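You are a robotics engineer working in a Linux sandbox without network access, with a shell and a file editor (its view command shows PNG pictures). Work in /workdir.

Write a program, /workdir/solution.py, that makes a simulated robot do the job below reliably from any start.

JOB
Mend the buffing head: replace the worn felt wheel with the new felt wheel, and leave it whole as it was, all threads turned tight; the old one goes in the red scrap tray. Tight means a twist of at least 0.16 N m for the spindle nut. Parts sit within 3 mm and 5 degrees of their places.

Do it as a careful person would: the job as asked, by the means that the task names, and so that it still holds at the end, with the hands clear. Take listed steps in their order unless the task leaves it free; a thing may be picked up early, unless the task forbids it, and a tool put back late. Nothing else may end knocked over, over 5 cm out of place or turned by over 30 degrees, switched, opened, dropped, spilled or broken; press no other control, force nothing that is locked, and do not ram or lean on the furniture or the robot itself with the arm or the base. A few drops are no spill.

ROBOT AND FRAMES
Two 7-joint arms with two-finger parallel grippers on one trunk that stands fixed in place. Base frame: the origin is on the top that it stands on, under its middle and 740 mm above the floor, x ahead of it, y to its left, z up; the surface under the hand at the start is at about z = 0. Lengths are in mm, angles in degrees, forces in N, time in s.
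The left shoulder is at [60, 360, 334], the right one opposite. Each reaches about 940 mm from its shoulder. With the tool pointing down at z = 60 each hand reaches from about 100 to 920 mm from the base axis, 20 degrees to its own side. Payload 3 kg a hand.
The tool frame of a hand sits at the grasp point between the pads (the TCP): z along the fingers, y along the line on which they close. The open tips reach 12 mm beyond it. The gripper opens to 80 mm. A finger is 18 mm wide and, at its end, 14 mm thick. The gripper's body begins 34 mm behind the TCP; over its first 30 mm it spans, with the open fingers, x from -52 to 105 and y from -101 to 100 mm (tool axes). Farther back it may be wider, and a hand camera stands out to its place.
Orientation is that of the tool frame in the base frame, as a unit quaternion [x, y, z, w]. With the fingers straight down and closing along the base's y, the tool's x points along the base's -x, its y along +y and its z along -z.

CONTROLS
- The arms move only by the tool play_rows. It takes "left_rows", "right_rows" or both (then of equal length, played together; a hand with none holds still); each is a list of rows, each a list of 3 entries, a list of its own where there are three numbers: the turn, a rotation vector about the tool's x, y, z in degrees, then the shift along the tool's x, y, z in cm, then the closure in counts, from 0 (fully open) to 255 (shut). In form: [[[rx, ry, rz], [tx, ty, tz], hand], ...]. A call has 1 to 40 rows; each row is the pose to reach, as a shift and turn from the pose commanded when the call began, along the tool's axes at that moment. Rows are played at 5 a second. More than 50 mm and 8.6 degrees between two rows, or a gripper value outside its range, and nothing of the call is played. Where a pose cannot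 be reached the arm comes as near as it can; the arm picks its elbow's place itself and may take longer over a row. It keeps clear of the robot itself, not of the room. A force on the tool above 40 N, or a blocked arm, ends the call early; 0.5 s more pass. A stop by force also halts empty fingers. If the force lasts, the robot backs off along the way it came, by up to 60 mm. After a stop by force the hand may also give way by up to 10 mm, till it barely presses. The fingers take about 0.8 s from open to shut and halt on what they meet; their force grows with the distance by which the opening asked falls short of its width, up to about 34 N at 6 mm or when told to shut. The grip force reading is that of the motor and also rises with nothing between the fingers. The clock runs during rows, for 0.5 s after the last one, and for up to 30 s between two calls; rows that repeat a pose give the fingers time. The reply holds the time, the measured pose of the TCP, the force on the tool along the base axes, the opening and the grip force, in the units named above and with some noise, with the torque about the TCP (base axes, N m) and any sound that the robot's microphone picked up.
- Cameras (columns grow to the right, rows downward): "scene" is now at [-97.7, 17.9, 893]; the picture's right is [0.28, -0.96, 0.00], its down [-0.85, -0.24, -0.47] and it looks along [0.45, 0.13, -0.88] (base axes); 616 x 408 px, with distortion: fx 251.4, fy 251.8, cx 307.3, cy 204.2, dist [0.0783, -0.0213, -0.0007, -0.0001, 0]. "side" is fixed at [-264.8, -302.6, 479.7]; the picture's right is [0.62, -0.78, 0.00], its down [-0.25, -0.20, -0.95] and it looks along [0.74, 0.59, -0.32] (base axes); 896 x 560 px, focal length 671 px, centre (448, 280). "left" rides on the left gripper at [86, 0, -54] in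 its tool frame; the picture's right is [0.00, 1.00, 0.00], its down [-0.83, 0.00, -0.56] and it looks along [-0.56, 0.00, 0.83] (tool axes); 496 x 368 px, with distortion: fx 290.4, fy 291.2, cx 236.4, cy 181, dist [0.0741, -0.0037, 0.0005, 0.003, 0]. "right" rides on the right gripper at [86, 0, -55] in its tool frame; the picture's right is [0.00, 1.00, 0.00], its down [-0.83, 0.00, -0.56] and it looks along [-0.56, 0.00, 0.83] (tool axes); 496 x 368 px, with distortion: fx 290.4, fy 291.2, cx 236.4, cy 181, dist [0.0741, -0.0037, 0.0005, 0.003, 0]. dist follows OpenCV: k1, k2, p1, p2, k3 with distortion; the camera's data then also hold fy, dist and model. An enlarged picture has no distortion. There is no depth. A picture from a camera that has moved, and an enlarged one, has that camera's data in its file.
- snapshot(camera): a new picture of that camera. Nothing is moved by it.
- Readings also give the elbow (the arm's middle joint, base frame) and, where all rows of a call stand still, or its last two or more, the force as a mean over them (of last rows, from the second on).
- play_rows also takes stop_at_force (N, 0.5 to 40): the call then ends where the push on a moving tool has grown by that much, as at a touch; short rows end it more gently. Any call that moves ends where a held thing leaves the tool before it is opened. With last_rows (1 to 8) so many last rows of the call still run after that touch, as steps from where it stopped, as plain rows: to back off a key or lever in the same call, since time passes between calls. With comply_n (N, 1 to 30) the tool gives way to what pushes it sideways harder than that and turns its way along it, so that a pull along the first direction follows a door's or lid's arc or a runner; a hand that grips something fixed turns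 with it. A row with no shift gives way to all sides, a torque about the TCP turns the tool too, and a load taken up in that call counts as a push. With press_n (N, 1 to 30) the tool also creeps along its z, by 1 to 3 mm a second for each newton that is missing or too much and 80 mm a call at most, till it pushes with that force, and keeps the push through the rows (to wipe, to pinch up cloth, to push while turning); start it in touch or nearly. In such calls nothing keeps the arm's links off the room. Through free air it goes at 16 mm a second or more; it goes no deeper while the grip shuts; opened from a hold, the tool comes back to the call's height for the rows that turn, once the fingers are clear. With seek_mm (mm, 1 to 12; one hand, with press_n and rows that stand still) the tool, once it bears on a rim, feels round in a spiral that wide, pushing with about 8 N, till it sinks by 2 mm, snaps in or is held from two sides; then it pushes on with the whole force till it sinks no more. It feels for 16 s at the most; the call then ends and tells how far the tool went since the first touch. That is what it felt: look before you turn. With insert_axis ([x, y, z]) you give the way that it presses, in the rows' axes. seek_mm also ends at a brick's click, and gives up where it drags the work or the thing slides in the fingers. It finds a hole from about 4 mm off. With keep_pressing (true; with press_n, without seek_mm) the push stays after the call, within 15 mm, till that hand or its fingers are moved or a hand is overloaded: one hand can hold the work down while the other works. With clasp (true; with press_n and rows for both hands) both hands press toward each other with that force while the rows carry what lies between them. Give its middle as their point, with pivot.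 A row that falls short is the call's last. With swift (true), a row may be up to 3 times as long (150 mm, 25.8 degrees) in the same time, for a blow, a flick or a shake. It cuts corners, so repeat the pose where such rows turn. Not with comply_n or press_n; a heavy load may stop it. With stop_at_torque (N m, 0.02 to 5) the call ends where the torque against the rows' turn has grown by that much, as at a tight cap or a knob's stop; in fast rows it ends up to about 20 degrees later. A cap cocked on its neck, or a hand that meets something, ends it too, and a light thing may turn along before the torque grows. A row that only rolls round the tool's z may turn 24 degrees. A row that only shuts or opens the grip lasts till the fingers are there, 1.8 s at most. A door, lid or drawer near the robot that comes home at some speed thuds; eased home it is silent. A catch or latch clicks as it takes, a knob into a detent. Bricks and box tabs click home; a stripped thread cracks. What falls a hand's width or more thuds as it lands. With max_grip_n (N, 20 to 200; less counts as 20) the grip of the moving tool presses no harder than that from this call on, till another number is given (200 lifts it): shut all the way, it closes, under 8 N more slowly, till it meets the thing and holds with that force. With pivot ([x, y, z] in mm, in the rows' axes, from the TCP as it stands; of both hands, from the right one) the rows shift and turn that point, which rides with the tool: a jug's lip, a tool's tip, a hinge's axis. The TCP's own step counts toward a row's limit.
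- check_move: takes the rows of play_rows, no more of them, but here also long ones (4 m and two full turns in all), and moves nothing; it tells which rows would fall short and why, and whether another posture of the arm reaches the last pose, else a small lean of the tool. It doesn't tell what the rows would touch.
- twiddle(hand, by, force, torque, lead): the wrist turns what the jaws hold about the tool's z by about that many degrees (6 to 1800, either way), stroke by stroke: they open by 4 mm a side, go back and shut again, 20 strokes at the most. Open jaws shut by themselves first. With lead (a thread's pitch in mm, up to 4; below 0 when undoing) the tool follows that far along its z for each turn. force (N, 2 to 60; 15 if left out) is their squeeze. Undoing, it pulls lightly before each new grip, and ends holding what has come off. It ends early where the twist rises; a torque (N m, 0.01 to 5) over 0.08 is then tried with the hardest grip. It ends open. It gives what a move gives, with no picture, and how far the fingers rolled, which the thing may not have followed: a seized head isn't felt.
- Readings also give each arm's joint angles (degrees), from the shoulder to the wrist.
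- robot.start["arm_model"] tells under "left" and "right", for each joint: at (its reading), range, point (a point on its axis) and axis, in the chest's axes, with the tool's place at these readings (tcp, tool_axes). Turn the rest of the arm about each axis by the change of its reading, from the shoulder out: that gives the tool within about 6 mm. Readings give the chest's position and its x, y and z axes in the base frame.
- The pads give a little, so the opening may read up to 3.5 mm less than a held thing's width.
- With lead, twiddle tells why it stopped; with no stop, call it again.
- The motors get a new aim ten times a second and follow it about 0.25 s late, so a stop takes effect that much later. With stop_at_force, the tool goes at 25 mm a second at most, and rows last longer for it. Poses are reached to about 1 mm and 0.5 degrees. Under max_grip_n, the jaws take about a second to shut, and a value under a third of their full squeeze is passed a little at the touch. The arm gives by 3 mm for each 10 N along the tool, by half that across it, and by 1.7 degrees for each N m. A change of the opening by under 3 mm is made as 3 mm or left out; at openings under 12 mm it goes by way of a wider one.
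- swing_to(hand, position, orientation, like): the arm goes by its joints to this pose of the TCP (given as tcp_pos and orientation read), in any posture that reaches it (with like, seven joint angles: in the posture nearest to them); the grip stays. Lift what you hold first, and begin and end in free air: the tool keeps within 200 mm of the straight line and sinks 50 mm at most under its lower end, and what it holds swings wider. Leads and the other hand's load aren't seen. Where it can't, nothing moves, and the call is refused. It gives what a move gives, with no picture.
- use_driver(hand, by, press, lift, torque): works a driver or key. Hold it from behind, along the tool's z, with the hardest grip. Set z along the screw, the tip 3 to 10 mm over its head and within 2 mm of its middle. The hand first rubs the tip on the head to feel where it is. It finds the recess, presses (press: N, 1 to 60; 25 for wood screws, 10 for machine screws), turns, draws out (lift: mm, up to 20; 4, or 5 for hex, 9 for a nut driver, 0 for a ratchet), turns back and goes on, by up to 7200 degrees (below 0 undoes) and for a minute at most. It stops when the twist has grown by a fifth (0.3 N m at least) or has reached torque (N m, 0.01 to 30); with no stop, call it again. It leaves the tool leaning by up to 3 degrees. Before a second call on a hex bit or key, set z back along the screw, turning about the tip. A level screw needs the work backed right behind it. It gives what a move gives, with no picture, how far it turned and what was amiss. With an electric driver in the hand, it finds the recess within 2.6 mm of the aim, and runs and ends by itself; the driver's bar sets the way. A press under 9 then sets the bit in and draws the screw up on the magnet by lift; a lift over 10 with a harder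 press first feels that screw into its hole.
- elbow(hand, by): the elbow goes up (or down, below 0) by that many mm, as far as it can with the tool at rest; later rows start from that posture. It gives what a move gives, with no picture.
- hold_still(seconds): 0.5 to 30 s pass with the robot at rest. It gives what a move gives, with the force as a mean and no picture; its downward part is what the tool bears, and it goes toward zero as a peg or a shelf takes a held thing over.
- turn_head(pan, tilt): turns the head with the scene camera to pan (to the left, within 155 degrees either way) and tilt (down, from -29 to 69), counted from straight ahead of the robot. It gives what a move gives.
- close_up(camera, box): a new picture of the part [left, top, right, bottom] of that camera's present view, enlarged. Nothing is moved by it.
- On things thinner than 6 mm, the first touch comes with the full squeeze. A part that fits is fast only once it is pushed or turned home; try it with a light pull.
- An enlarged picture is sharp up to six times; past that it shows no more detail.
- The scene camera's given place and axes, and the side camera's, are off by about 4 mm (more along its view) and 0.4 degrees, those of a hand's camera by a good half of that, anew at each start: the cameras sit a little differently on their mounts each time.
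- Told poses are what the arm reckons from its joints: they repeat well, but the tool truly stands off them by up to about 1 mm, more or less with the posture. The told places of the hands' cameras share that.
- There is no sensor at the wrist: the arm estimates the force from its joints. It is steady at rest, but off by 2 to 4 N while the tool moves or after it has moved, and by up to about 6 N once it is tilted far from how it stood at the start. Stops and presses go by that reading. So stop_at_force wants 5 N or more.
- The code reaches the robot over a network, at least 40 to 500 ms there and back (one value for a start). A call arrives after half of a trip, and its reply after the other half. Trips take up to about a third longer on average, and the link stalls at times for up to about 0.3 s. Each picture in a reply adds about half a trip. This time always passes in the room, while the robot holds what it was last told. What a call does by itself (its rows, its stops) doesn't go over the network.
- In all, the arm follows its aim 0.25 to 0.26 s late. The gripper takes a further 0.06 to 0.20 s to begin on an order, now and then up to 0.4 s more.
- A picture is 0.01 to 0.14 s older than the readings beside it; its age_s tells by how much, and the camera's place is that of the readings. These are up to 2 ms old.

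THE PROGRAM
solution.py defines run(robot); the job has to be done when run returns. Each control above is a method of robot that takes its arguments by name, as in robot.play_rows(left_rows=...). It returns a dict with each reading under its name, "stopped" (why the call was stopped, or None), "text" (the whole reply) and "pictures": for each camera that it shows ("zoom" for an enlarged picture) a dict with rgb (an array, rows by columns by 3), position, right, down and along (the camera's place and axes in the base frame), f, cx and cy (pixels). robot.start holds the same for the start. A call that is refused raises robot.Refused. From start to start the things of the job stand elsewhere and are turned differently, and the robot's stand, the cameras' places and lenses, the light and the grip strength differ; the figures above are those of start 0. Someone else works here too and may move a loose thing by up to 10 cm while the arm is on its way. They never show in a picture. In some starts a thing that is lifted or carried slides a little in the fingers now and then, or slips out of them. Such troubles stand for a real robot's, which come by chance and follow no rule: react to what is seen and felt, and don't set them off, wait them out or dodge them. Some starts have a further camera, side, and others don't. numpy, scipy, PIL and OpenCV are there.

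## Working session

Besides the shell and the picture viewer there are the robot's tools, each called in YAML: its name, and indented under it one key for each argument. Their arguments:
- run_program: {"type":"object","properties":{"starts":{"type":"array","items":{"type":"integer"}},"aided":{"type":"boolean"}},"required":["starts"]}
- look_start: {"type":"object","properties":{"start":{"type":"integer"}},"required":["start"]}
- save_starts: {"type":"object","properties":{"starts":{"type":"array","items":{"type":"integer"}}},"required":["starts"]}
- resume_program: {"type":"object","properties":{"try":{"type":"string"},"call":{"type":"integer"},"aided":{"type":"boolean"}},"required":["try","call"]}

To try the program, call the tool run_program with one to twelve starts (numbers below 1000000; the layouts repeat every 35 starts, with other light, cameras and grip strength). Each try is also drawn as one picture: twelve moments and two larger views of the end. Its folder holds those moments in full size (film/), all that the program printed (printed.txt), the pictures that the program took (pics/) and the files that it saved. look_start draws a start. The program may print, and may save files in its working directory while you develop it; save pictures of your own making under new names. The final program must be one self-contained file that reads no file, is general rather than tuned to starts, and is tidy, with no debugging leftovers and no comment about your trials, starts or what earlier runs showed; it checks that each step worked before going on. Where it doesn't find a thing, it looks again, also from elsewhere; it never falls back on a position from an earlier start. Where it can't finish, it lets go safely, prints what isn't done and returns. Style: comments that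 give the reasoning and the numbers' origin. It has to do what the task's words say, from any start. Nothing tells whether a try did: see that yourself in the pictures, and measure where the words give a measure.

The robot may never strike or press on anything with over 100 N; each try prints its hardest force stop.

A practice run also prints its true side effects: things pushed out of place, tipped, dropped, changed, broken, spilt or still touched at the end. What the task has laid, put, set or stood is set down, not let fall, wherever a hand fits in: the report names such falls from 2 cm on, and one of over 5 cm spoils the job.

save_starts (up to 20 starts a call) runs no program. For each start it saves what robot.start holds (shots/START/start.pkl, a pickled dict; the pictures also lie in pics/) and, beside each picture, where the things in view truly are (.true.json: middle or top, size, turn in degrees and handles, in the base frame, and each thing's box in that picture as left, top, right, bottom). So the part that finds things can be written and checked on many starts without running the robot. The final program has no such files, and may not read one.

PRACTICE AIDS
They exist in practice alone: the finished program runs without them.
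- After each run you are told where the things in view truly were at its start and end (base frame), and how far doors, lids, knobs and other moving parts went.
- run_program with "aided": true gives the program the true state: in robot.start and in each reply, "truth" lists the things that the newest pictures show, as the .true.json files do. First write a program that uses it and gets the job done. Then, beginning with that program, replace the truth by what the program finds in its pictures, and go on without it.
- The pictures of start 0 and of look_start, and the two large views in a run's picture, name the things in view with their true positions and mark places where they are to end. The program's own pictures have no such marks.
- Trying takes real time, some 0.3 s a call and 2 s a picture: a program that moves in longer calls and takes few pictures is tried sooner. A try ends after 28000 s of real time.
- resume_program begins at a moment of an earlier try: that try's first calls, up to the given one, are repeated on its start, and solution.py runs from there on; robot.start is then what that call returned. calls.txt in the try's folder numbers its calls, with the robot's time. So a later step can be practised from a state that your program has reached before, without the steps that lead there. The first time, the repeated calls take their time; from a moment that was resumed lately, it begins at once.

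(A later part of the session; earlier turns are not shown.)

```bash
cd /workdir && ls && wc -l src/* && cat mk.sh && cat src/a_head.py
```

```text
dev.py
dr.py
drag1.py
drop1.py
f2.py
f3.py
last.sh
lib0.py
m.py
mk.sh
off.py
old
pics
runs
shots
sm.sh
solution.py
src
start0
t1.py
t10.py
t11.py
t12.py
t2.py
t3.py
t4.py
t5.py
t6.py
t7.py
t8.py
t9.py
tab.py
v
x1.py
  122 src/a_head.py
  328 src/b_see.py
  118 src/c_bench.py
  184 src/d_arm.py
  620 src/e_job.py
 1372 total
#!/bin/bash
# mk.sh [dev.py ...] : build solution.py
cd /workdir; cat src/*.py "$@" > solution.py; python -m pyflakes solution.py 2>/dev/null; python -c "import solution"
"""Mend the buffing head.

The spindle carries, from the top: nut, flange, mop, collar and the worn wheel.
The first four are parked on free bench, the worn wheel goes into the red tray,
the new wheel takes its place and the rest go back in reverse order.

Lengths are in mm, angles in degrees, forces in N, all in the base frame.
"""
import contextlib
import itertools
from dataclasses import dataclass
from typing import NamedTuple

import cv2
import numpy as np
from scipy.optimize import minimize
from scipy.spatial.transform import Rotation

UP = np.array([0.0, 0.0, 1.0])


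class Stuck(Exception):
    """A step can't be done; the text says why."""


# ------------------------------------------------------------ the job's things

@dataclass(frozen=True)
class Part:
    """A chamfered ring that goes on the spindle. The sizes are measured on the parts."""
    name: str
    colour: str
    radius: float
    height: float
    chamfer: float
    bore: float          # radius of the hole
    bore_chamfer: float
    seat: float          # height of its underside when it is home on the spindle
    side: str            # the hand that takes it off and puts it on
    lean: float          # that hand's lean from the vertical

    @property
    def opening(self):
        """Of the jaws, to come down round it."""
        return 2 * self.radius + 20

    @property
    def slack(self):
        """How far over its seat it may be measured and still count as home.

        Only the shaft's shoulder could hold it up; under that it slides freely.
        """
        return np.clip((SHOULDER - self.seat) / 2, 3, 8)


# The palm begins 34 behind the TCP, so an upright hand would land on the spindle
# before it reached the collar or a wheel. Leaning by 38, it passes with 6 to spare.
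LEAN = 38.0
NUT = Part("spindle nut", "black", 15.8, 15, 0.9, 4.2, 1.1, 162, "right", 0)
FLANGE = Part("clamping flange", "steel", 20, 9.5, 1.1, 5.25, 1.0, 152, "right", 0)
MOP = Part("cotton mop", "yellow", 28.8, 18, 1.2, 5.25, 1.5, 134, "right", 0)
COLLAR = Part("spacer collar", "brass", 12, 16, 0.8, 5.25, 1.0, 118, "left", LEAN)
WORN = Part("worn felt wheel", "brown", 28, 20, 1.0, 5.25, 1.5, 98, "left", LEAN)
NEW = Part("new felt wheel", "cream", 28, 20, 1.0, 5.25, 1.5, 98, "left", LEAN)

TIP = 177.5       # height of the spindle's tip
SHOULDER = 157.0  # where its thread ends and the 10 mm shaft begins
PITCH = 1.25      # the thread is M8
# The head as upright cylinders (radius, top). The first encloses its square foot.
FOOT, HOUSING, STACK = (92, 8), (54, 78), (30, TIP)
TRAY_SIZE = np.array([130.0, 110.0])
TRAY_RIM, TRAY_FLOOR = 30.0, 4.0


# -------------------------------------------------------------------- geometry

def heading(yaw):
    """Level unit vector(s) at this angle from the base's x."""
    yaw = np.radians(yaw)
    return np.stack([np.cos(yaw), np.sin(yaw), 0 * yaw], -1)


def at_height(point, z):
    return np.array([point[0], point[1], z], float)


def attitude(yaw, lean):
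    """Tool axes for fingers that point down and close along a level line.

    The hand leans toward heading(yaw). Its camera is on the opposite side, so a
    lean raises it, and at about 35 it looks straight down.
    """
    angles = np.stack(np.broadcast_arrays(yaw, np.add(lean, 180.0)), -1)
    return Rotation.from_euler("ZY", angles, degrees=True).as_matrix()


def circle(radius, z=0.0, count=24):
    return radius * heading(np.arange(count) * 360.0 / count) + z * UP


def cylinder(base, radius, height):
    return base + np.vstack([circle(radius), circle(radius, height)])


def block(xs, ys, zs):
    return np.array(list(itertools.product(xs, ys, zs)), float)


def finger_outlines(opening):
    """Both fingers in the tool frame: the pad, then the shank that slopes outward."""
    y = opening / 2
    pad = block((-9, 9), (y, y + 7, y + 14), (12, -5))
    shank = block((-9, 9), (y + 26,), (-25, -34))
    finger = np.vstack([pad, shank])
    return finger, finger * [1, -1, 1]


# The rest of the hand in the tool frame: palm, plug box, camera and wrist flange.
HAND_BODY = np.vstack([block((-20, 20), np.linspace(-102, 102, 13), (-34, -70, -105)),
                       block((-52, -36), (-25, 0, 25), (-45, -65, -85)),
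                       block((78, 95, 112), (-13, 13), (-42, -80)),
                       circle(45, -105, 12), circle(45, -150, 12)])
```

```bash
cd /workdir && cat src/b_see.py
```

```text
# -------------------------------------------------------------------- pictures

# Colour classes as ranges of log(red/green), log(blue/green) and log brightness.
# The first two count from neutral grey and the third from the green bench mat,
# which serves as the reference card in every picture.
COLOURS = {
    "mat":    ((-1.5, -0.33), (-0.75, -0.10), (-1.6, 0.9)),
    "red":    ((0.38, 3.0), (-0.33, 0.40), (-1.5, 1.5)),
    "blue":   ((-0.36, -0.08), (-0.04, 0.35), (-0.8, 1.5)),
    "black":  ((-0.17, 0.14), (-0.16, 0.17), (-2.0, 0.55)),
    "steel":  ((-0.20, 0.17), (-0.20, 0.20), (0.15, 3.0)),
    "yellow": ((-0.05, 0.55), (-3.0, -0.70), (-0.7, 1.8)),
    "brass":  ((-0.03, 0.45), (-0.95, -0.28), (-0.5, 2.2)),
    "brown":  ((0.03, 0.45), (-0.50, -0.05), (-1.5, 0.55)),
    "cream":  ((-0.12, 0.17), (-0.28, 0.12), (0.60, 3.0)),
}
GROUND = ["mat", "red"]          # what a part lies on when it is ready to be gripped
ANY_GROUND = GROUND + ["blue"]   # a fallen one may also lie on the head's foot
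GREY_FROM_MAT = np.array([0.60, 0.33, 0.0])
PLAIN_MAT = np.array([-0.60, -0.38, 4.0])  # the mat under white light

CELL = 2.0  # the bench map's grid, which covers what the two hands can reach
CORNER = np.array([-60.0, -420.0])
GRID = CORNER + CELL * np.moveaxis(np.mgrid[:420, :590], 0, -1)


class View:
    """One picture and its camera. 'error' is the camera's true minus told place."""

    def __init__(self, picture, error=0.0):
        self.rgb = picture["rgb"].astype(np.float32)
        self.eye = np.asarray(picture["position"]) + error
        self.axes = np.array([picture[key] for key in ("right", "down", "along")])
        self.focal = np.array([picture["f"], picture.get("fy", picture["f"])])
        self.centre = np.array([picture["cx"], picture["cy"]])
        self.dist = picture.get("dist")
        self.clear = np.ones(self.rgb.shape[:2], np.float32)  # 0 where the view is blocked

        red, green, blue = cv2.split(cv2.GaussianBlur(self.rgb, (0, 0), 0.8) + 3)
        tone = np.log(np.dstack([red / green, blue / green, (red + green + blue) / 3]))
        mat = (tone[..., 0] < -0.3) & (tone[..., 1] < -0.12)
        mat_tone = np.median(tone[mat], 0) if mat.mean() > 0.02 else PLAIN_MAT
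        self.tone = tone - mat_tone - GREY_FROM_MAT

    def pixels(self, points):
        local = (points - self.eye) @ self.axes.T
        # Points far outside the view are held there: the lens formula would fold them back.
        x, y = (np.clip(local[..., i] / np.maximum(local[..., 2], 1), -1.5, 1.5) for i in (0, 1))
        if self.dist is not None:
            k1, k2, p1, p2, k3 = self.dist
            r2 = x * x + y * y
            gain = 1 + r2 * (k1 + r2 * (k2 + r2 * k3))
            x, y = (x * gain + 2 * p1 * x * y + p2 * (r2 + 2 * x * x),
                    y * gain + 2 * p2 * x * y + p1 * (r2 + 2 * y * y))
        return (np.stack([x, y], -1) * self.focal + self.centre).astype(np.float32)

    def sample(self, image, points):
        """The image's values at a 2-D array of points; 0 outside the picture."""
        return cv2.remap(image, self.pixels(points), None, cv2.INTER_LINEAR)

    def pixel_size(self, point):
        return np.linalg.norm(point - self.eye) / self.focal[0]

    def from_above(self, image, z):
        """The image redrawn on the bench grid, for things at height z."""
        return self.sample(image, np.dstack([GRID, np.full(GRID.shape[:2], z)]))

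    def mask(self, colours):
        """1 where the picture has one of these colours."""
        masks = [cv2.inRange(self.tone, *np.array(COLOURS[name]).T) for name in colours]
        return np.any(masks, 0).astype(np.float32)

    def silhouette(self, solids):
        """1 where any of these convex solids, given by their corners, shows."""
        image = np.zeros_like(self.clear)
        for corners in solids:
            hull = cv2.convexHull(np.rint(self.pixels(corners)).astype(np.int32))
            cv2.fillConvexPoly(image, hull, 1)
        return cv2.dilate(image, np.ones((7, 7)))

    def share(self, colours, z, inner, outer):
        """For each grid cell, the share of a level ring round it that has these colours.

        What can't be seen counts as a third, so that it neither proves nor refutes.
        """
        reach = int(outer / CELL) + 1
        radius = CELL * np.hypot(*np.mgrid[-reach:reach + 1, -reach:reach + 1])
        ring = ((radius >= inner) & (radius <= outer)).astype(np.float32)
        evidence = self.from_above((self.mask(colours) - 1 / 3) * self.clear, z)
        return np.clip(cv2.filter2D(evidence, -1, ring / ring.sum()) + 1 / 3, 0, 1)

    def mean_seen(self, values, points):
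        """For each row of points, the mean of their values. A quarter may be out of sight."""
        seen = self.sample(self.clear, points)
        return (values * seen).sum(1) / np.maximum(seen.sum(1), 0.75 * seen.shape[1])

    def share_at(self, colours, points):
        """For each row of points, the share that has these colours."""
        return self.mean_seen(self.sample(self.mask(colours), points), points)


def cell_of(points):
    """Grid indices of points, as a pair of arrays."""
    index = np.rint((np.asarray(points)[..., :2] - CORNER) / CELL).astype(int)
    return tuple(np.moveaxis(np.clip(index, 0, np.array(GRID.shape[:2]) - 1), -1, 0))


def distance_map(point):
    return np.linalg.norm(GRID - point[:2], axis=-1)


def peak(score):
    """The middle of a score map's highest patch, and the score there."""
    best = np.unravel_index(score.argmax(), score.shape)
    patch = (score >= 0.95 * score[best]) & (distance_map(GRID[best]) < 12)
    return GRID[patch].mean(0), score[best]


def peaks(score, count=6):
    """The highest patches of a score map that lie at least 20 apart."""
    for _ in range(count):
        xy, _ = peak(score)
        score = score * (distance_map(xy) > 20)
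        yield xy


def find_head(view):
    """Where the spindle stands, and a score: a black nut over a yellow mop over a blue housing.

    The leaflet pictures all three, but only the real head has mat round it.
    """
    return peak(view.share(["black"], TIP, 6, 13) * view.share(["yellow"], FLANGE.seat, 22, 28)
                * view.share(["blue"], HOUSING[1] - 10, 36, 52) * view.share(["mat"], 0, 95, 115))


def face_share(view, part, bases):
    """0 to 1 for each place: the part's colour shows on its top face, from hole to rim."""
    inset = max(2.5, 1.5 * view.pixel_size(bases[0]))
    return np.min([view.share_at([part.colour], bases[:, None] + circle(radius, part.height))
                   for radius in (8.5, part.radius - inset)], 0)


def likeness(view, part, bases):
    """0 to 1 for each place: the part's face shows, with mat or tray all round it."""
    out, blur = circle(1), max(3, 2.5 * view.pixel_size(bases[0]))
    # Its outline is the lower edge on the side that faces the camera, else the upper one.
    far = (view.eye - bases) @ out.T < 0
    around = bases[:, None] + (part.radius + blur) * out + far[..., None] * part.height * UP
    return face_share(view, part, bases) * view.share_at(GROUND, around)


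def find_part(view, part, allowed):
    """The likeliest place for a part lying flat on the allowed cells, and its likeness."""
    score = (allowed * view.share([part.colour], part.height, 7.5, part.radius - 1.5)
             * (1 - view.share([part.colour], part.height, part.radius + 3, part.radius + 9)))
    found = []
    for xy in peaks(score):
        bases = at_height(xy, 0) + block(range(-4, 5), range(-4, 5), (0,))
        match = likeness(view, part, bases)
        found.append((bases[match >= 0.97 * match.max()].mean(0)[:2], match.max()))
    return max(found, key=lambda each: each[1])


def outlines(part, axes, sight, grow):
    """For each direction of a part's axis, points 'grow' outside the outline that it shows along 'sight'."""
    out = circle(1, count=48)[:, :2] @ np.linalg.svd([sight])[2][1:]  # square to the line of sight
    cos = np.abs(axes @ out.T).clip(0, 1)
    tangents = part.radius * np.sqrt(1 - cos ** 2) + part.height / 2 * cos + grow
    return (tangents[:, None] / np.maximum(out @ out.T, 1e-3)).min(2)[..., None] * out


class Stray(NamedTuple):
    """How a part lies that may have fallen."""
    match: float        # 0 to 1, how well the picture bears it out
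    middle: np.ndarray
    axis: np.ndarray
    free: bool          # it touches nothing but mat or tray

    @property
    def on_rim(self):
        return self.axis[2] < 0.5


def find_stray(view, part, allowed):
    """The likeliest pose of a part that may lie flat, lean on something or stand on its rim."""
    axes = np.vstack([UP, circle(0.5, 0.866, 6), circle(1)[:12]])  # tilts of 0, 30 and 90
    heights = part.radius * np.hypot(*axes.T[:2]) + part.height / 2 * axes[:, 2]
    ground = view.mask(ANY_GROUND)
    own = view.mask([part.colour]) * (1 - ground)
    # Outside its outline should be ground; something of another colour counts half.
    marks = np.dstack([own, 1 - ground, (ground + 1 - own) / 2])
    core = part.height, 0, 0.8 * part.radius
    score = (allowed * view.share([part.colour], *core) * (1 - view.share(ANY_GROUND, *core))
             * view.share(ANY_GROUND, part.height, part.radius + 5, part.radius + 12))
    shifts, found = block(range(-8, 9, 2), range(-8, 9, 2), (0,)), []
    for xy in peaks(score):
        point = at_height(xy, part.height)
        sight, blur = point - view.eye, max(2.5, 2 * view.pixel_size(point))
        # Each pose has its own height, so it stands elsewhere on the line of sight.
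        middles = (point + np.outer(heights - point[2], sight / sight[2]))[:, None] + shifts
        inside, outside = (np.vstack(middles[:, :, None] + outlines(part, axes, sight, grow)[:, None])
                           for grow in (-blur, blur))
        within, without = view.sample(marks, inside), view.sample(marks, outside)
        edge = np.abs(view.sample(view.tone, inside) - view.sample(view.tone, outside)).sum(-1) > 0.15
        # Highlights may bleach some of its colour, so that weighs less than its shape.
        match = (view.mean_seen(within[..., 0], inside) ** 0.5
                 * view.mean_seen(within[..., 1] * without[..., 2] * edge, outside)
                 * allowed[cell_of(np.vstack(middles))])
        match[:len(shifts)] += 0.02  # in doubt it lies flat
        best = match.argmax()
        axis, shift = divmod(best, len(shifts))
        found.append(Stray(match[best], middles[axis, shift], axes[axis],
                           view.share_at(GROUND, outside[[best]])[0] > 0.9))
    return max(found, key=lambda stray: stray.match)


def find_tray(view):
    """The largest red patch: its middle, its turn, and how far its size is off the tray's."""
    red = view.from_above(view.mask(["red"]) * view.clear, TRAY_RIM - 4) > 0.5
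    red = cv2.morphologyEx(red.astype(np.uint8), cv2.MORPH_CLOSE, np.ones((3, 3)))
    count, labels, stats, _ = cv2.connectedComponentsWithStats(red)
    if count < 2:
        return None, 0, np.inf
    cells = GRID[labels == 1 + stats[1:, cv2.CC_STAT_AREA].argmax()]
    xy, size, turn = cv2.minAreaRect(cells.astype(np.float32))
    if size[0] < size[1]:
        size, turn = size[::-1], turn + 90
    return np.array(xy), turn, np.abs(size - TRAY_SIZE).max()


def best_fit(score, spans, steps):
    """Maximise score(candidates, coarse): over a grid, then finely from its best points and 0."""
    grid = np.array(list(itertools.product(
        *[np.arange(-span, span + step / 2, step) for span, step in zip(spans, steps)])))
    coarse = np.concatenate([score(grid[i:i + 2000], True) for i in range(0, len(grid), 2000)])
    simplex = np.vstack([np.zeros(len(steps)), 0.5 * np.diag(steps)])
    found = min((minimize(lambda x: -score(x[None], False)[0], first, method="Nelder-Mead",
                          options={"initial_simplex": first + simplex, "xatol": 0.03, "fatol": 2e-4})
                 for first in [0 * grid[0], *grid[np.argsort(-coarse)[:5]]]), key=lambda fit: fit.fun)
    return found.x, -found.fun


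def visible_edges(part, eye):
    """Points on a part's circular edges that show from 'eye', and their outward directions.

    Both are counted from the middle of its top face.
    """
    out = circle(1, count=48)
    side, above = out @ eye, eye[2]
    bore_end = part.bore * out - (part.height - part.bore_chamfer) * UP
    sight = eye - bore_end
    at_mouth = bore_end + sight * (part.height - 2 * part.bore_chamfer) / sight[:, 2:]
    edges = (  # radius, depth under the top face, where it shows
        (part.radius - part.chamfer, 0, side < np.inf),
        (part.radius, part.chamfer, side + 0.8 * above > part.radius),
        (part.radius, part.height - part.chamfer, side > part.radius + 4),
        (part.bore + part.bore_chamfer, 0, side < np.inf),
        (part.bore, part.bore_chamfer, side < 0.8 * above),
        (part.bore, part.height - part.bore_chamfer, np.hypot(*at_mouth.T[:2]) < part.bore - 0.5))
    return (np.vstack([radius * out[shows] - depth * UP for radius, depth, shows in edges]),
            np.vstack([out[shows] for _, _, shows in edges]))


def fit_rings(view, part, top, shifts, spans, pitch_axis=UP, pitch_span=0.0):
    """Fit a part's circular edges to the picture.

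    The middle of its top face is sought from 'top', along the unit vectors 'shifts'
    as far as 'spans', and its pitch about 'pitch_axis' within 'pitch_span'.
    Returns that middle, the pitch and the mean contrast across the edges.
    """
    points, normals = visible_edges(part, view.eye - top)
    # Edges are felt for this far to each side, in mm: at least a good part of a pixel.
    pixel = view.pixel_size(top)
    gaps = {True: max(0.8, 1.5 * pixel), False: max(0.22, 0.8 * pixel)}
    # Logarithms let edges on the black nut count as much as those on bright steel.
    logs = {coarse: np.log(8 + cv2.GaussianBlur(view.rgb, (0, 0), 0.6 * gap / pixel))
            for coarse, gap in gaps.items()}
    count = len(shifts)

    def score(x, coarse):
        middle = top + x[:, :count] @ np.array(shifts)
        pitch = x[:, count:].sum(1, keepdims=True)
        turn = Rotation.from_rotvec(pitch * pitch_axis, degrees=True).as_matrix()
        inside, outside = (middle[:, None] + (points + gap * normals) @ turn.transpose(0, 2, 1)
                           for gap in (-gaps[coarse], gaps[coarse]))
        step = view.sample(logs[coarse], outside) - view.sample(logs[coarse], inside)
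        seen = view.sample(view.clear, outside) * view.sample(view.clear, inside)
        # The root keeps a few strong stray edges from outvoting many faint true ones.
        contrast = np.linalg.norm(step, axis=-1) ** 0.5
        return (contrast * seen).sum(1) / np.maximum(seen.sum(1), len(points) / 2)

    steps = [1.0] * count
    if pitch_span:
        spans, steps = [*spans, pitch_span], steps + [3.0]
    x, contrast = best_fit(score, spans, steps)
    return top + x[:count] @ np.array(shifts), x[count:].sum(), contrast


# Edges of a fully open finger's dark pad in the tool frame: two ends and the
# direction toward the brighter side. The other finger is its mirror image.
PAD_EDGES = (((9, 41, 9.87), (9, 47.5, 9.87), (0, 0, 1)),
             ((9, 49.55, -4), (9, 49.55, 8), (0, 1, 0)),
             ((7, 49.15, -4.57), (-7, 49.15, -4.57), (0, 1, 0)),
             ((-9, 41, -4.92), (-9, 47, -4.92), (0, 0, -1)))


def camera_error(picture, tcp, axes):
    """How far a hand camera sits off its told place, in tool axes.

    It can be several mm, more than the parts' chamfers forgive. The open fingers
    are a target of known shape at the very distance where precision counts.
    """
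    view = View(picture)
    points = np.vstack([np.linspace(a, b, 10) for a, b, _ in PAD_EDGES])
    normals = np.repeat([normal for _, _, normal in PAD_EDGES], 10, axis=0)
    points, normals = (np.vstack([each, each * [1, -1, 1]]) for each in (points, normals))
    greys = {coarse: cv2.GaussianBlur(view.rgb.mean(2), (0, 0), blur)
             for coarse, blur in ((True, 2.0), (False, 0.7))}

    def score(errors, coarse):
        bright, dark = (
            view.sample(greys[coarse], tcp + (points + gap * normals - errors[:, None]) @ axes.T)
            for gap in np.array([1, -1]) * (1.0 if coarse else 0.35))
        return (np.sign(bright - dark) * np.abs(bright - dark) ** 0.5).mean(1)

    return best_fit(score, [8, 8, 8], [1.0, 1.0, 1.0])[0]
```

```bash
cd /workdir && cat src/c_bench.py src/d_arm.py
```

```text
# --------------------------------------------------------------- the bench map

class Bench:
    """What is known to stand where, and which of the bench is bare mat."""

    def __init__(self):
        self.free = np.zeros(GRID.shape[:2], bool)  # bare when it was last seen
        self.once_free = self.free.copy()
        self.head = None   # xy of the spindle
        self.tray = None   # xy and turn of the scrap tray
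        self.loose = {}    # parts lying about: the middle of the underside, if known

    def placed(self):
        return [(part, base) for part, base in self.loose.items() if base is not None]

    def tray_corners(self):
        xy, turn = self.tray
        return cv2.boxPoints((tuple(xy), tuple(TRAY_SIZE), turn))

    def tray_outline(self):
        """The corners as a polygon to draw on the grid."""
        return np.column_stack(cell_of(self.tray_corners())[::-1]).astype(np.int32)

    def tray_points(self, along, across, z):
        xy, turn = self.tray
        return at_height(xy, 0) + Rotation.from_euler("z", turn, degrees=True).apply(block(along, across, (z,)))

    def in_tray(self, point):
        return self.tray is not None and cv2.pointPolygonTest(
            self.tray_corners(), tuple(map(float, point[:2])), True) > 10

    def base_under(self, point):
        return at_height(point, TRAY_FLOOR if self.in_tray(point) else 0)

    def update(self, view):
        """Take in a new picture. Loose things may have been moved since the last one."""
        self.update_tray(view)
        for part in self.loose:
            self.update_part(view, part)

        solids = [cylinder(base, part.radius, part.height) for part, base in self.placed()]
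        if self.head is not None:
            solids += [cylinder(at_height(self.head, 0), *shape) for shape in (HOUSING, STACK)]
        if self.tray is not None:
            solids.append(np.array([at_height(corner, z) for corner in self.tray_corners()
                                    for z in (0, TRAY_RIM)]))
        # Bench that is hidden by a known thing keeps what earlier pictures told of it.
        in_sight = view.from_above(view.clear * (1 - view.silhouette(solids)), 0) > 0.99
        mat = view.from_above(view.mask(["mat"]) * view.clear, 0) > 0.5
        self.free = mat | (self.free & ~in_sight)
        self.once_free |= mat

    def update_tray(self, view):
        if self.tray is not None:
            inner = self.tray_points(np.linspace(-50, 50, 8), np.linspace(-40, 40, 6), TRAY_RIM / 2)
            if view.share_at(["mat"], inner[None])[0] > 0.1:
                self.tray = None  # it has been moved
        # A patch that is cut off at one end can pass for the tray turned by 90,
        # so only a close match replaces what is known.
        xy, turn, error = find_tray(view)
        if error < (14 if self.tray is None else 7):
            self.tray = xy, turn

    def update_part(self, view, part):
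        old = self.loose[part]
        xy, match = find_part(view, part, 1 if self.head is None else distance_map(self.head) > HOUSING[0])
        # Corners of other things match by up to two thirds; where it lay before, less will do.
        if match > (0.6 if old is not None and np.linalg.norm(xy - old[:2]) < 10 else 0.75):
            self.loose[part] = self.base_under(xy)
        elif old is not None and view.share(GROUND, 0, 0, part.radius)[cell_of(old)] > 0.7:
            self.loose[part] = None

    def stray(self, view, part, allowed):
        """How a fallen part lies. It can only be on mat, on the head's foot or in the tray."""
        view.clear *= 1 - view.silhouette([cylinder(at_height(self.head, 0), *STACK)])
        ground = (self.once_free | (distance_map(self.head) < FOOT[0])).astype(np.uint8)
        if self.tray is not None:
            cv2.fillConvexPoly(ground, self.tray_outline(), 1)
        return find_stray(view, part, allowed * ground * (distance_map(self.head) > HOUSING[0]))

    def heights(self, without):
        """Height of what stands on each cell, leaving out one part or the STACK."""
        known = np.zeros(self.free.shape, np.float32)
        explained = self.free.copy()
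        rounds = [(part, base, part.radius, base[2] + part.height) for part, base in self.placed()]
        if self.head is not None:
            rounds += [(shape, self.head, *shape) for shape in (FOOT, HOUSING, STACK)]
        for thing, xy, radius, top in rounds:
            distance = distance_map(xy)
            explained |= distance < radius + 8
            if thing is not without:
                known[distance < radius] = np.maximum(known[distance < radius], top)
        if self.tray is not None:
            outline = self.tray_outline()
            rim = cv2.polylines(np.zeros_like(known), [outline], True, TRAY_RIM, 2)
            known = np.maximum(known, rim)
            explained |= cv2.dilate(cv2.fillConvexPoly(rim, outline, 1), np.ones((9, 9))) > 0

        # Anything else is taken to rise like the leaflet, the tallest thing about:
        # at 70 degrees from its outline, up to 270.
        unknown = cv2.morphologyEx((~explained).astype(np.uint8), cv2.MORPH_OPEN, np.ones((3, 3)))
        depth = CELL * cv2.distanceTransform(unknown, cv2.DIST_L2, 3)
        return np.maximum(known, unknown * np.minimum(20 + 2.75 * depth, 270))

    def room(self, without=None):
        """A function that gives the least level distance from sets of points to things."""
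        heights = self.heights(without)
        levels = np.arange(0, 300, 10)  # a point passes over what ends 4 under its level
        gaps = CELL * np.array([
            cv2.distanceTransform((heights <= max(level - 4, 0)).astype(np.uint8), cv2.DIST_L2, 3)
            for level in levels]).clip(0, 500)

        def least(points):
            level = np.clip(points[..., 2] // 10, 0, len(levels) - 1).astype(int)
            return gaps[(level, *cell_of(points))].min(-1)
        return least


# -------------------------------------------------------------------- the arms

class Retry(Exception):
    """A step went wrong in a way that a fresh attempt can mend."""


class Joints:
    """One arm's kinematics, to tell beforehand which hand poses come easily."""

    def __init__(self, start, side):
        model = start["arm_model"][side]
        chest, origin = np.array(start["chest axes"]), np.array(start["chest position"])
        self.at, self.limits = np.array(model["at"]), np.array(model["range"])
        self.points = np.array(model["point"]) @ chest + origin
        self.axes = np.array(model["axis"]) @ chest
        self.tcp = np.array(model["tcp"]) @ chest + origin
        self.tool = (np.array(model["tool_axes"]) @ chest).T
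        self.shoulder = self.points[0]
        self.first_sense, self.last_sense = np.sign(self.axes[[0, 6], 2])

    def bearing(self, points):
        """Direction from the shoulder. With the last joint at 0 the hand's yaw equals it."""
        away = np.asarray(points) - self.shoulder
        return np.degrees(np.arctan2(away[..., 1], away[..., 0]))

    def yaw_at(self, points, last_joint):
        """The rough yaw for an angle of the last joint, not wrapped to one turn."""
        return self.bearing(points) + self.last_sense * last_joint

    def forward(self, angles):
        turn, shift = np.eye(3)[None], np.zeros((len(angles), 3))
        points, axes = [], []
        for point, axis, angle in zip(self.points, self.axes, (angles - self.at).T):
            points.append(turn @ point + shift)
            turn = turn @ Rotation.from_rotvec(np.outer(angle, axis), degrees=True).as_matrix()
            axes.append(turn @ axis)
            shift = points[-1] - turn @ point
        return turn @ self.tcp + shift, turn @ self.tool, np.stack(points, 1), np.stack(axes, 1)

    def solve(self, tcps, yaws, lean):
        """For many poses: degrees left to the nearest joint limit (or minus the mm it falls short),
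        and points along the forearm and wrist. The elbow is kept upright (joint 3 at 0)."""
        bearing, goal = self.bearing(tcps), attitude(yaws, lean)
        angles = np.tile([0.0, 15, 0, 130, 0, 40, 0], (len(tcps), 1))  # a reach to the bench
        angles[:, 0], angles[:, 6] = self.first_sense * bearing, self.last_sense * (yaws - bearing)
        for _ in range(25):  # damped least squares; 300 mm weigh as much as a radian
            tcp, tool, points, axes = self.forward(angles)
            miss = np.hstack([(tcps - tcp) / 300,
                              Rotation.from_matrix(goal @ tool.transpose(0, 2, 1)).as_rotvec()])
            slope = np.dstack([np.cross(axes, tcp[:, None] - points) / 300, axes])
            slope[:, 2] = 0
            step = slope @ np.linalg.solve(slope.transpose(0, 2, 1) @ slope + 1e-3 * np.eye(6),
                                           miss[..., None])
            angles = np.clip(angles + np.degrees(step[..., 0]).clip(-20, 20), *self.limits.T)
        margin = np.minimum(angles - self.limits[:, 0], self.limits[:, 1] - angles).min(1)
        forearm = np.linspace(points[:, 3], points[:, 5], 6, axis=1)[:, 3:]
        return margin - 300 * np.linalg.norm(miss, axis=1), np.hstack([forearm, points[:, 6:]])


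class Arm:
    """One arm with its hand and camera. A pose is the TCP, a yaw and a lean."""

    def __init__(self, robot, side):
        self.robot, self.side = robot, side
        self.joints = Joints(robot.start, side)
        self.closure = 0
        self.load = None  # the part in the jaws
        # Idle, it waits ahead of its shoulder and outward, about where it starts.
        shoulder = self.joints.shoulder
        self.rest = np.array([shoulder[0] + 330, shoulder[1] + np.sign(shoulder[1]) * 130, 400])
        self.read(robot.start)
        picture = robot.start["pictures"][side]
        self.camera_error = camera_error(picture, self.tcp, self.axes)
        # The part of the picture that shows a held part: 100 px are 37 mm there.
        u, v = View(picture).pixels(self.tcp).astype(int).tolist()
        self.jaws_box = [u - 110, v - 105, u + 110, picture["rgb"].shape[0]]

    def read(self, reply):
        side = self.side
        self.tcp = np.array(reply[side + "_tcp_pos"])
        self.axes = Rotation.from_quat(reply[side + "_orientation"]).as_matrix()
        self.force = np.array(reply[side + "_force"])
        self.opening = reply[side + "_gripper_width"]
        self.angles = np.array(reply[side + "_joint angles"])
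        self.lean = np.degrees(np.arctan2(self.axes[2, 0], -self.axes[2, 2]))
        # Yaw is counted on through whole turns, so that a move never winds the wrist
        # the short way round into its stop.
        yaw = np.degrees(np.arctan2(-self.axes[0, 1], self.axes[1, 1]))
        self.yaw = yaw + 360 * round((self.joints.yaw_at(self.tcp, self.angles[6]) - yaw) / 360)
        return reply

    def holds(self, part):
        """The pads give, so a held part reads up to 3.5 under its width."""
        return -4.5 < self.opening - 2 * part.radius < 1.5

    def play(self, rows, **stops):
        reply = self.read(self.robot.play_rows(**{self.side + "_rows": rows}, **stops))
        if self.load and not self.holds(self.load):
            raise Retry("it has left the jaws")
        return reply

    def row(self, tcp, axes):
        """A pose as a row. Reckoned from the measured pose, it takes out the last move's error."""
        return [Rotation.from_matrix(self.axes.T @ axes).as_rotvec(degrees=True).tolist(),
                (self.axes.T @ (tcp - self.tcp) / 10).tolist(), self.closure]

    def move(self, tcp, yaw=None, lean=None, step=40.0, guard=None):
        """Go straight to a pose in rows of 'step' mm; True if it was reached.

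        With a guard (N) the move is slow and ends at a touch.
        """
        start = np.array([self.yaw, self.lean])
        turn = np.array([self.yaw if yaw is None else yaw, self.lean if lean is None else lean]) - start
        shift = tcp - self.tcp
        roll = Rotation.from_matrix(attitude(*start).T @ self.axes).as_rotvec()
        count = int(max(np.linalg.norm(shift) / step,
                        (np.linalg.norm(turn) + np.degrees(np.linalg.norm(roll))) / 7)) + 1
        poses = [(self.tcp + done * shift,
                  attitude(*(start + done * turn)) @ Rotation.from_rotvec((1 - done) * roll).as_matrix())
                 for done in np.arange(1, count + 1) / count]
        for first in range(0, count, 40):  # a call takes 40 rows
            batch = poses[first:first + 40]
            reply = self.play([self.row(*pose) for pose in batch],
                              **({"stop_at_force": guard} if guard else {}))
            if (reply["stopped"] or np.linalg.norm(batch[-1][0] - self.tcp) > 5
                    or np.linalg.norm(batch[-1][1] - self.axes) > 0.06):  # 2.4 degrees
                return False
        return True

    def reaches(self, route):
        """Whether the arm can follow these poses without meeting a limit or the robot itself."""
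        rows, last = [], np.array([*self.tcp, self.yaw, self.lean])
        for tcp, yaw, lean in route:
            poses = np.linspace(last, [*tcp, yaw, lean], 7)[1:]
            rows += [self.row(pose[:3], attitude(*pose[3:])) for pose in poses]
            last = poses[-1]
        for before, row in zip(rows, rows[1:]):  # a long row's turn has to be counted on past 180
            turn = np.array(row[0])
            if np.linalg.norm(turn - before[0]) > 180:
                row[0] = (turn * (1 - 360 / np.linalg.norm(turn))).tolist()
        return "fall short" not in self.robot.check_move(**{self.side + "_rows": rows})["text"]

    def raise_elbow(self):
        """Long turns of the wrist swing the elbow out, where the plans don't expect it."""
        if abs(np.sin(np.radians(self.angles[1:3])).prod()) > 0.25:  # some 80 mm off upright
            self.read(self.robot.elbow(hand=self.side, by=400))

    def set_jaws(self, opening):
        self.closure = round(255 * (1 - min(opening, 80) / 80))
        self.load = None
        self.play([[[0, 0, 0], [0, 0, 0], self.closure]] * 2)

    def grip(self, part):
        self.set_jaws(0)
        if not self.holds(part):
            raise Retry(f"the jaws shut to {self.opening:.0f} mm, which isn't its width")
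        self.load = part

    def release(self, part):
        self.set_jaws(2 * part.radius + 14)

    def twiddle(self, **turn):
        """Turn the nut. The jaws end open, or shut on it if it has come off."""
        reply = self.read(self.robot.twiddle(hand=self.side, force=30, **turn))
        self.closure = 255 if self.holds(NUT) else round(255 * (1 - self.opening / 80))
        return reply

    def view(self, picture):
        view = View(picture, self.axes @ self.camera_error)
        view.clear -= view.silhouette(
            [self.tcp + finger @ self.axes.T for finger in finger_outlines(self.opening)])
        return view

    def snapshot(self):
        view = self.view(self.robot.snapshot(camera=self.side)["pictures"][self.side])
        if self.load:
            below = self.tcp - (self.load.height + 6) * UP
            view.clear *= 1 - view.silhouette([cylinder(below, self.load.radius + 4, self.load.height + 10)])
        return view

    def close_up(self, box):
        return self.view(self.robot.close_up(camera=self.side, box=box)["pictures"]["zoom"])
```

```bash
cd /workdir && sed -n 1,330p src/e_job.py
```

```text
# --------------------------------------------------------------------- the job

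TRAVEL = 215.0    # TCP height at which a held part passes 20 over the spindle's tip
OVER_ALL = 300.0  # and at which the fingers pass over the leaflet
MOST_LEAN = 45.0  # with the fingertips on the bench, the plug box is then 4 over it
TRAY_LEAN = 28.0  # at 38 the plug box behind the palm would land on the tray's rim
HEAD_SCORE = 0.09  # clutter scores up to 0.05, the head from 0.14
STRAY_MATCH = 0.55
DRAG = 40.0
ATTEMPTS = 6      # for each step
# Where a hand goes to look down on the bench, the two main places first.
LOOKOUTS = (("left", (400, 330)), ("right", (330, -40)), ("left", (330, 120)),
            ("left", (400, 520)), ("right", (400, -200)), ("right", (280, 160)))
X_AND_Y = np.eye(3)[:2]
WRIST = np.vstack([circle(58, 0, 8), circle(42, -42, 8), [[0, 0, -60]]])  # a joint's housing


def grip_point(base, yaw, lean):
    """The TCP for a grip on a part whose underside has its middle at 'base'.

    The fingers' lowest corner stays 2 above what the part lies on. A leaning hand
    stands 2 back, which puts the middle of its pads on the part's diameter.
    """
    tilt = np.radians(lean)
    return base + (12 * np.cos(tilt) + 9 * np.sin(tilt) + 2) * UP + 2 * lean / LEAN * heading(yaw)


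def hand_points(tcps, yaws, leans, opening):
    """Points on the hand's outside, for many poses."""
    outline = np.vstack([HAND_BODY, *finger_outlines(min(opening, 80))])
    return tcps[:, None] + outline @ attitude(yaws, leans).transpose(0, 2, 1)


class Job:
    def __init__(self, robot):
        self.robot = robot
        self.arms = {side: Arm(robot, side) for side in ("left", "right")}
        self.arm = self.arms["left"]  # the one at work; the other stands aside
        self.bench = Bench()
        self.fallen = set()  # parts that may not lie flat
        # An arm's told pose is off by up to 1 with its posture. So each keeps one yaw
        # at the spindle, and its own measure of where the spindle stands.
        self.spindle_yaw, self.axis = {}, {}

    # ---- getting about

    def use(self, side):
        for other in self.arms.values():
            if other.side != side:
                self.stand_aside(other)
        self.arm = self.arms[side]

    def stand_aside(self, arm):
        if np.linalg.norm(arm.tcp - arm.rest) > 20:
            self.travel(arm.rest, 0, 0, arm)

    def route(self, tcp, yaw, lean, arm):
        """Poses that rise as far as the things on the way ask, cross, and come down to a pose."""
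        room, along = self.bench.room(), np.linspace(0, 1, 25)
        for level in (TRAVEL, 255, OVER_ALL):
            ends = [at_height(end, max(end[2], level)) for end in (arm.tcp, tcp)]
            path = hand_points(np.linspace(*ends, len(along)), arm.yaw + along * (yaw - arm.yaw),
                               arm.lean + along * (lean - arm.lean), 80)
            if room(path).min() > 15:
                break
        return ([(ends[0], arm.yaw, arm.lean)] * bool(ends[0][2] > arm.tcp[2] + 3)
                + [(ends[1], yaw, lean)] + [(tcp, yaw, lean)] * bool(ends[1][2] > tcp[2]))

    def travel(self, tcp, yaw, lean, arm=None):
        arm = arm or self.arm
        for pose in self.route(tcp, yaw, lean, arm):
            if arm.tcp[2] > TRAVEL - 15:
                arm.raise_elbow()
            if not arm.move(*pose):
                raise Retry("the hand didn't get where it was sent")

    def rise(self):
        self.arm.move(at_height(self.arm.tcp, max(self.arm.tcp[2], TRAVEL)), step=25)

    def rate(self, side, lean, opening, bases, without):
        """For a grip at each of these places: yaws, and their merits (-inf where it won't do).

        Room round the hand and travel left in the joints count alike, up to 25 of each.
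        """
        joints, room = self.arms[side].joints, self.bench.room(without)
        rolls = np.arange(joints.limits[6, 0] + 29, joints.limits[6, 1] - 20, 15)
        yaws = joints.yaw_at(bases[:, None], rolls)
        tcps = grip_point(bases[:, None], yaws, lean).reshape(-1, 3)
        gap = room(hand_points(tcps, yaws.ravel(), lean, opening))
        merit = np.full(len(tcps), -np.inf)
        roomy = gap > 7
        if roomy.any():
            low, turns = tcps[roomy], yaws.ravel()[roomy]
            margin, wrists = joints.solve(low, turns, lean)
            high = np.column_stack([low[:, :2], np.full(len(low), TRAVEL)])
            margin = np.minimum(margin, joints.solve(high, turns, lean)[0])
            gap = np.minimum(gap[roomy], room((wrists[:, :, None] + WRIST).reshape(len(low), -1, 3)))
            # The real arm gains about 15 mm over this model by swinging its elbow.
            merit[roomy] = np.where((margin > -15) & (gap > 7),
                                    np.minimum(gap, 25) + np.minimum(margin, 25), -np.inf)
        # Two arms need about 240 between a hand and the other one's shoulder or hand.
        other = next(arm for arm in self.arms.values() if arm.side != side)
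        apart = np.min([np.linalg.norm(bases[:, :2] - point[:2], axis=1)
                        for point in (other.joints.shoulder, other.rest)], 0)
        return yaws, merit.reshape(yaws.shape) - 0.03 * np.abs(rolls) + np.minimum(apart - 260, 0)[:, None]

    def choose(self, side, lean, opening, bases, without, worth=0.0):
        """The best of these places and its yaw for a grip, as the robot confirms; else None.

        'worth' adds to the merits: one value for each place, or for each place and yaw.
        """
        yaws, merit = self.rate(side, lean, opening, bases, without)
        merit += np.reshape(worth, (len(bases) if np.ndim(worth) else 1, -1))
        for _ in range(12):
            best = np.unravel_index(merit.argmax(), merit.shape)
            if merit[best] == -np.inf:
                break
            self.use(side)
            base, yaw = bases[best[0]], yaws[best]
            tcp = grip_point(base, yaw, lean)
            route = self.route(at_height(tcp, TRAVEL), yaw, lean, self.arm)
            if self.arm.reaches(route + [(tcp, yaw, lean), route[-1]]):
                return base, yaw
            merit[np.linalg.norm(bases - base, axis=1) < 50] -= 5  # its neighbours may fail alike
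            merit[best] = -np.inf
        return None

    # ---- looking

    def look(self):
        view = self.arm.snapshot()
        self.bench.update(view)
        return view

    def look_from(self, side, xy):
        self.use(side)
        self.travel(at_height(xy, 330), 0, 35)
        return self.look()

    def look_over(self, point):
        """Look straight down on a point, or from as near as a hand gets with ease."""
        xy = np.clip(point[:2] + [39, 0], [280, -250], [500, 560])  # the camera is 39 behind the TCP
        return self.look_from("left" if xy[1] > 120 else "right", xy)

    def lookouts(self):
        """The places to look from, the nearest first."""
        return sorted(LOOKOUTS, key=lambda each: np.linalg.norm(self.arm.tcp[:2] - each[1]))

    def survey(self, part):
        """Find the head, the tray and a loose part, and map the free bench."""
        self.bench.loose[part] = None
        scene = View(self.robot.start["pictures"]["scene"])
        xy, score = find_head(scene)
        self.bench.head = xy if score > HEAD_SCORE else None
        self.bench.update(scene)
        best = HEAD_SCORE
        for count, lookout in enumerate(LOOKOUTS, 1):
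            xy, score = find_head(self.look_from(*lookout))
            if score > best:
                self.bench.head, best = xy, score
            missing = [name for name, place in (("head", self.bench.head), ("tray", self.bench.tray),
                                                (part.name, self.bench.loose[part])) if place is None]
            if count >= 2 and not missing:
                return
        raise Stuck("not found: " + ", ".join(missing))

    def inspect(self, part, point):
        """How a part lies near this point, from an enlarged picture; None if it isn't there."""
        view = self.look_over(point)
        corners = view.pixels(point + block((-65, 65), (-65, 65), (0,))).clip(0, view.rgb.shape[1::-1])
        box = np.array([corners.min(0), corners.max(0)], int)
        if np.ptp(box, axis=0).min() > 40:
            view = self.arm.close_up(box.ravel().tolist())
        stray = self.bench.stray(view, part, distance_map(point) < 45)
        return stray if stray.match > STRAY_MATCH else None

    def search(self, part):
        """How a part lies, wherever it is. Each likely spot is checked from straight above."""
        bench, unchecked = self.bench, np.ones(GRID.shape[:2], bool)
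        for lookout in [None] + self.lookouts():
            view = self.look_from(*lookout) if lookout else self.look()
            guess = bench.stray(view, part, unchecked)
            for point in (bench.loose.setdefault(part), guess.middle if guess.match > 0.4 else None):
                if point is not None and unchecked[cell_of(point)]:
                    stray = self.inspect(part, point)
                    if stray:
                        bench.loose[part] = bench.base_under(stray.middle)
                        return stray
                    unchecked &= distance_map(point) > 25
        raise Retry("it is nowhere to be seen")

    def find(self, part):
        """Where a loose part lies flat. One that may have fallen is put to rights first."""
        if part in self.fallen or self.bench.loose.get(part) is None:
            for _ in range(ATTEMPTS):
                stray = self.search(part)
                if stray.on_rim:
                    changed = self.lay_flat(part, stray) or self.drag(part, stray.middle, stray.axis)
                else:
                    changed = not stray.free and self.drag(part, stray.middle)
                if not changed:
                    break
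            else:
                self.search(part)
            self.fallen.discard(part)
        return self.bench.loose[part]

    def find_tray(self):
        for lookout in self.lookouts():
            if self.bench.tray is None:
                self.look_from(*lookout)
        if self.bench.tray is None:
            raise Stuck("the tray is nowhere to be seen")

    def shows(self, view, part, top):
        """Whether its top face shows there. The spindle may hide a third of it."""
        return face_share(view, part, (top - part.height * UP)[None])[0] > 0.4

    def pose_in_jaws(self, part):
        """The middle of the held part's top face, and its pitch about the closing line."""
        arm = self.arm
        top = arm.tcp - grip_point(-part.height * UP, arm.yaw, arm.lean)
        closing = arm.axes[:, 1]
        top, pitch, _ = fit_rings(arm.close_up(arm.jaws_box), part, top, [heading(arm.yaw), UP, closing],
                                  [7, 8, 0], closing, 18)
        return top, pitch

    # ---- on the bench

    def pick(self, part, base, yaw, lean):
        """Take a part from the bench. It is looked at again from above and from close by."""
        arm = self.arm
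        arm.set_jaws(part.opening)
        self.travel(at_height(base, TRAVEL), yaw, lean)
        self.look()
        seen = self.bench.loose[part]
        if seen is None or np.linalg.norm(seen - base) > 10:
            return  # it has been moved, so the grip is planned anew
        arm.move(grip_point(seen, yaw, lean) + 40 * UP, yaw, lean, step=30)
        view = arm.snapshot()
        top, _, _ = fit_rings(view, part, seen + part.height * UP, X_AND_Y, [7, 7])
        if not self.shows(view, part, top):
            self.rise()
            self.look()
            return
        self.grab(part, top - part.height * UP, yaw, lean)

    def grab(self, part, base, yaw, lean):
        """The last of the way down, slowly; then grip and lift."""
        arm, tcp = self.arm, grip_point(base, yaw, lean)
        if not (arm.move(tcp + 20 * UP, yaw, lean, step=10, guard=10)
                and arm.move(tcp, yaw, lean, step=5, guard=10)):
            raise Retry("the fingers met something on the way down")
        arm.grip(part)
        self.bench.loose.pop(part, None)
        self.bench.free |= distance_map(base) < part.radius + 10
        self.rise()

    def lay_flat(self, part, stray):
        """Grip a part that stands on its rim and set it down turned by 45; False if no grip fits.

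        It then drops onto its face: even the collar, the stoutest, does so from 34 on.
        """
        base = at_height(stray.middle, max(part.radius - 14, 0))  # for pads at its middle
        for side, lean in itertools.product(self.arms, (0, MOST_LEAN)):
            yaws, _ = self.rate(side, lean, part.opening, base[None], part)
            square = np.abs(heading(yaws) @ stray.axis) > 0.98  # to the jaws, within 11
            plan = self.choose(side, lean, part.opening, base[None], part, np.where(square, 0, -np.inf))
            if plan:
                self.arm.set_jaws(part.opening)
                self.travel(at_height(base, TRAVEL), plan[1], lean)
                self.arm.move(grip_point(*plan, lean) + 70 * UP, step=30)
                self.grab(part, *plan, lean)
                self.park(part, MOST_LEAN - lean, part.side, part.lean)
                return True
        return False

    def drag(self, part, point, axis=None):
        """Pull a part toward the open with the shut fingertips on its top; False if there's no way.

        That needs far less room than a grip, and the pads hold better than the mat does.
        A part on its rim goes along its axis only, or it would roll off.
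        """
        top = part.height if axis is None else 2 * part.radius
        start = at_height(point, max(top + FOOT[1], 20))
        ways = circle(1, count=12) if axis is None else np.array([axis, -axis])
        ahead = at_height(point, 0) + DRAG * np.array([ways, 2 * ways])
        worth = (np.minimum(self.bench.room(part)(ahead[:, :, None]), 50)
                 + 0.3 * np.linalg.norm(ahead[..., :2] - self.bench.head, axis=-1)).sum(0)
        for way, side, lean in itertools.product(ways[np.argsort(-worth)[:4]], self.arms, (20, 40, 55, 0)):
            _, at_end = self.rate(side, lean, 0, start[None] + DRAG * way, part)
            plan = at_end.max() > -np.inf and self.choose(side, lean, 0, start[None], part, at_end)
            if plan:
                break
        else:
            return False
        arm, tcp = self.arm, grip_point(*plan, lean)
        arm.set_jaws(0)
        self.travel(at_height(tcp, TRAVEL), plan[1], lean)
        arm.move(tcp + 50 * UP, step=30)
        arm.move(tcp + 10 * UP, step=10, guard=10)
        if not arm.move(tcp + (top - start[2] - 10) * UP, step=3, guard=6):
            arm.move(arm.tcp - 2 * UP)  # the arm's give turns this into 7 to 11 N
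            arm.move(arm.tcp + DRAG * way, step=4, guard=15)
            self.bench.loose[part] = self.bench.base_under(point + arm.tcp - tcp)
        self.rise()
        arm.set_jaws(80)
        return True

    def fetch(self, part, side, lean):
        """Get a loose part into this hand. If it lies awkwardly, another grip moves it first."""
        for _ in range(ATTEMPTS):
            base = self.find(part)
            for grip in dict.fromkeys([(side, lean), *itertools.product(self.arms, (0, 20, LEAN))]):
                plan = self.choose(*grip, part.opening, base[None], part)
                if plan:
                    self.pick(part, *plan, grip[1])
                    break
            else:
                self.drag(part, self.search(part).middle)
                self.fallen.add(part)
            if self.arm.load:
                if grip == (side, lean):
                    return
                self.park(part, grip[1], side, lean)
        raise Stuck("no hand gets at it")

    def set_down(self, part, base, lean):
```

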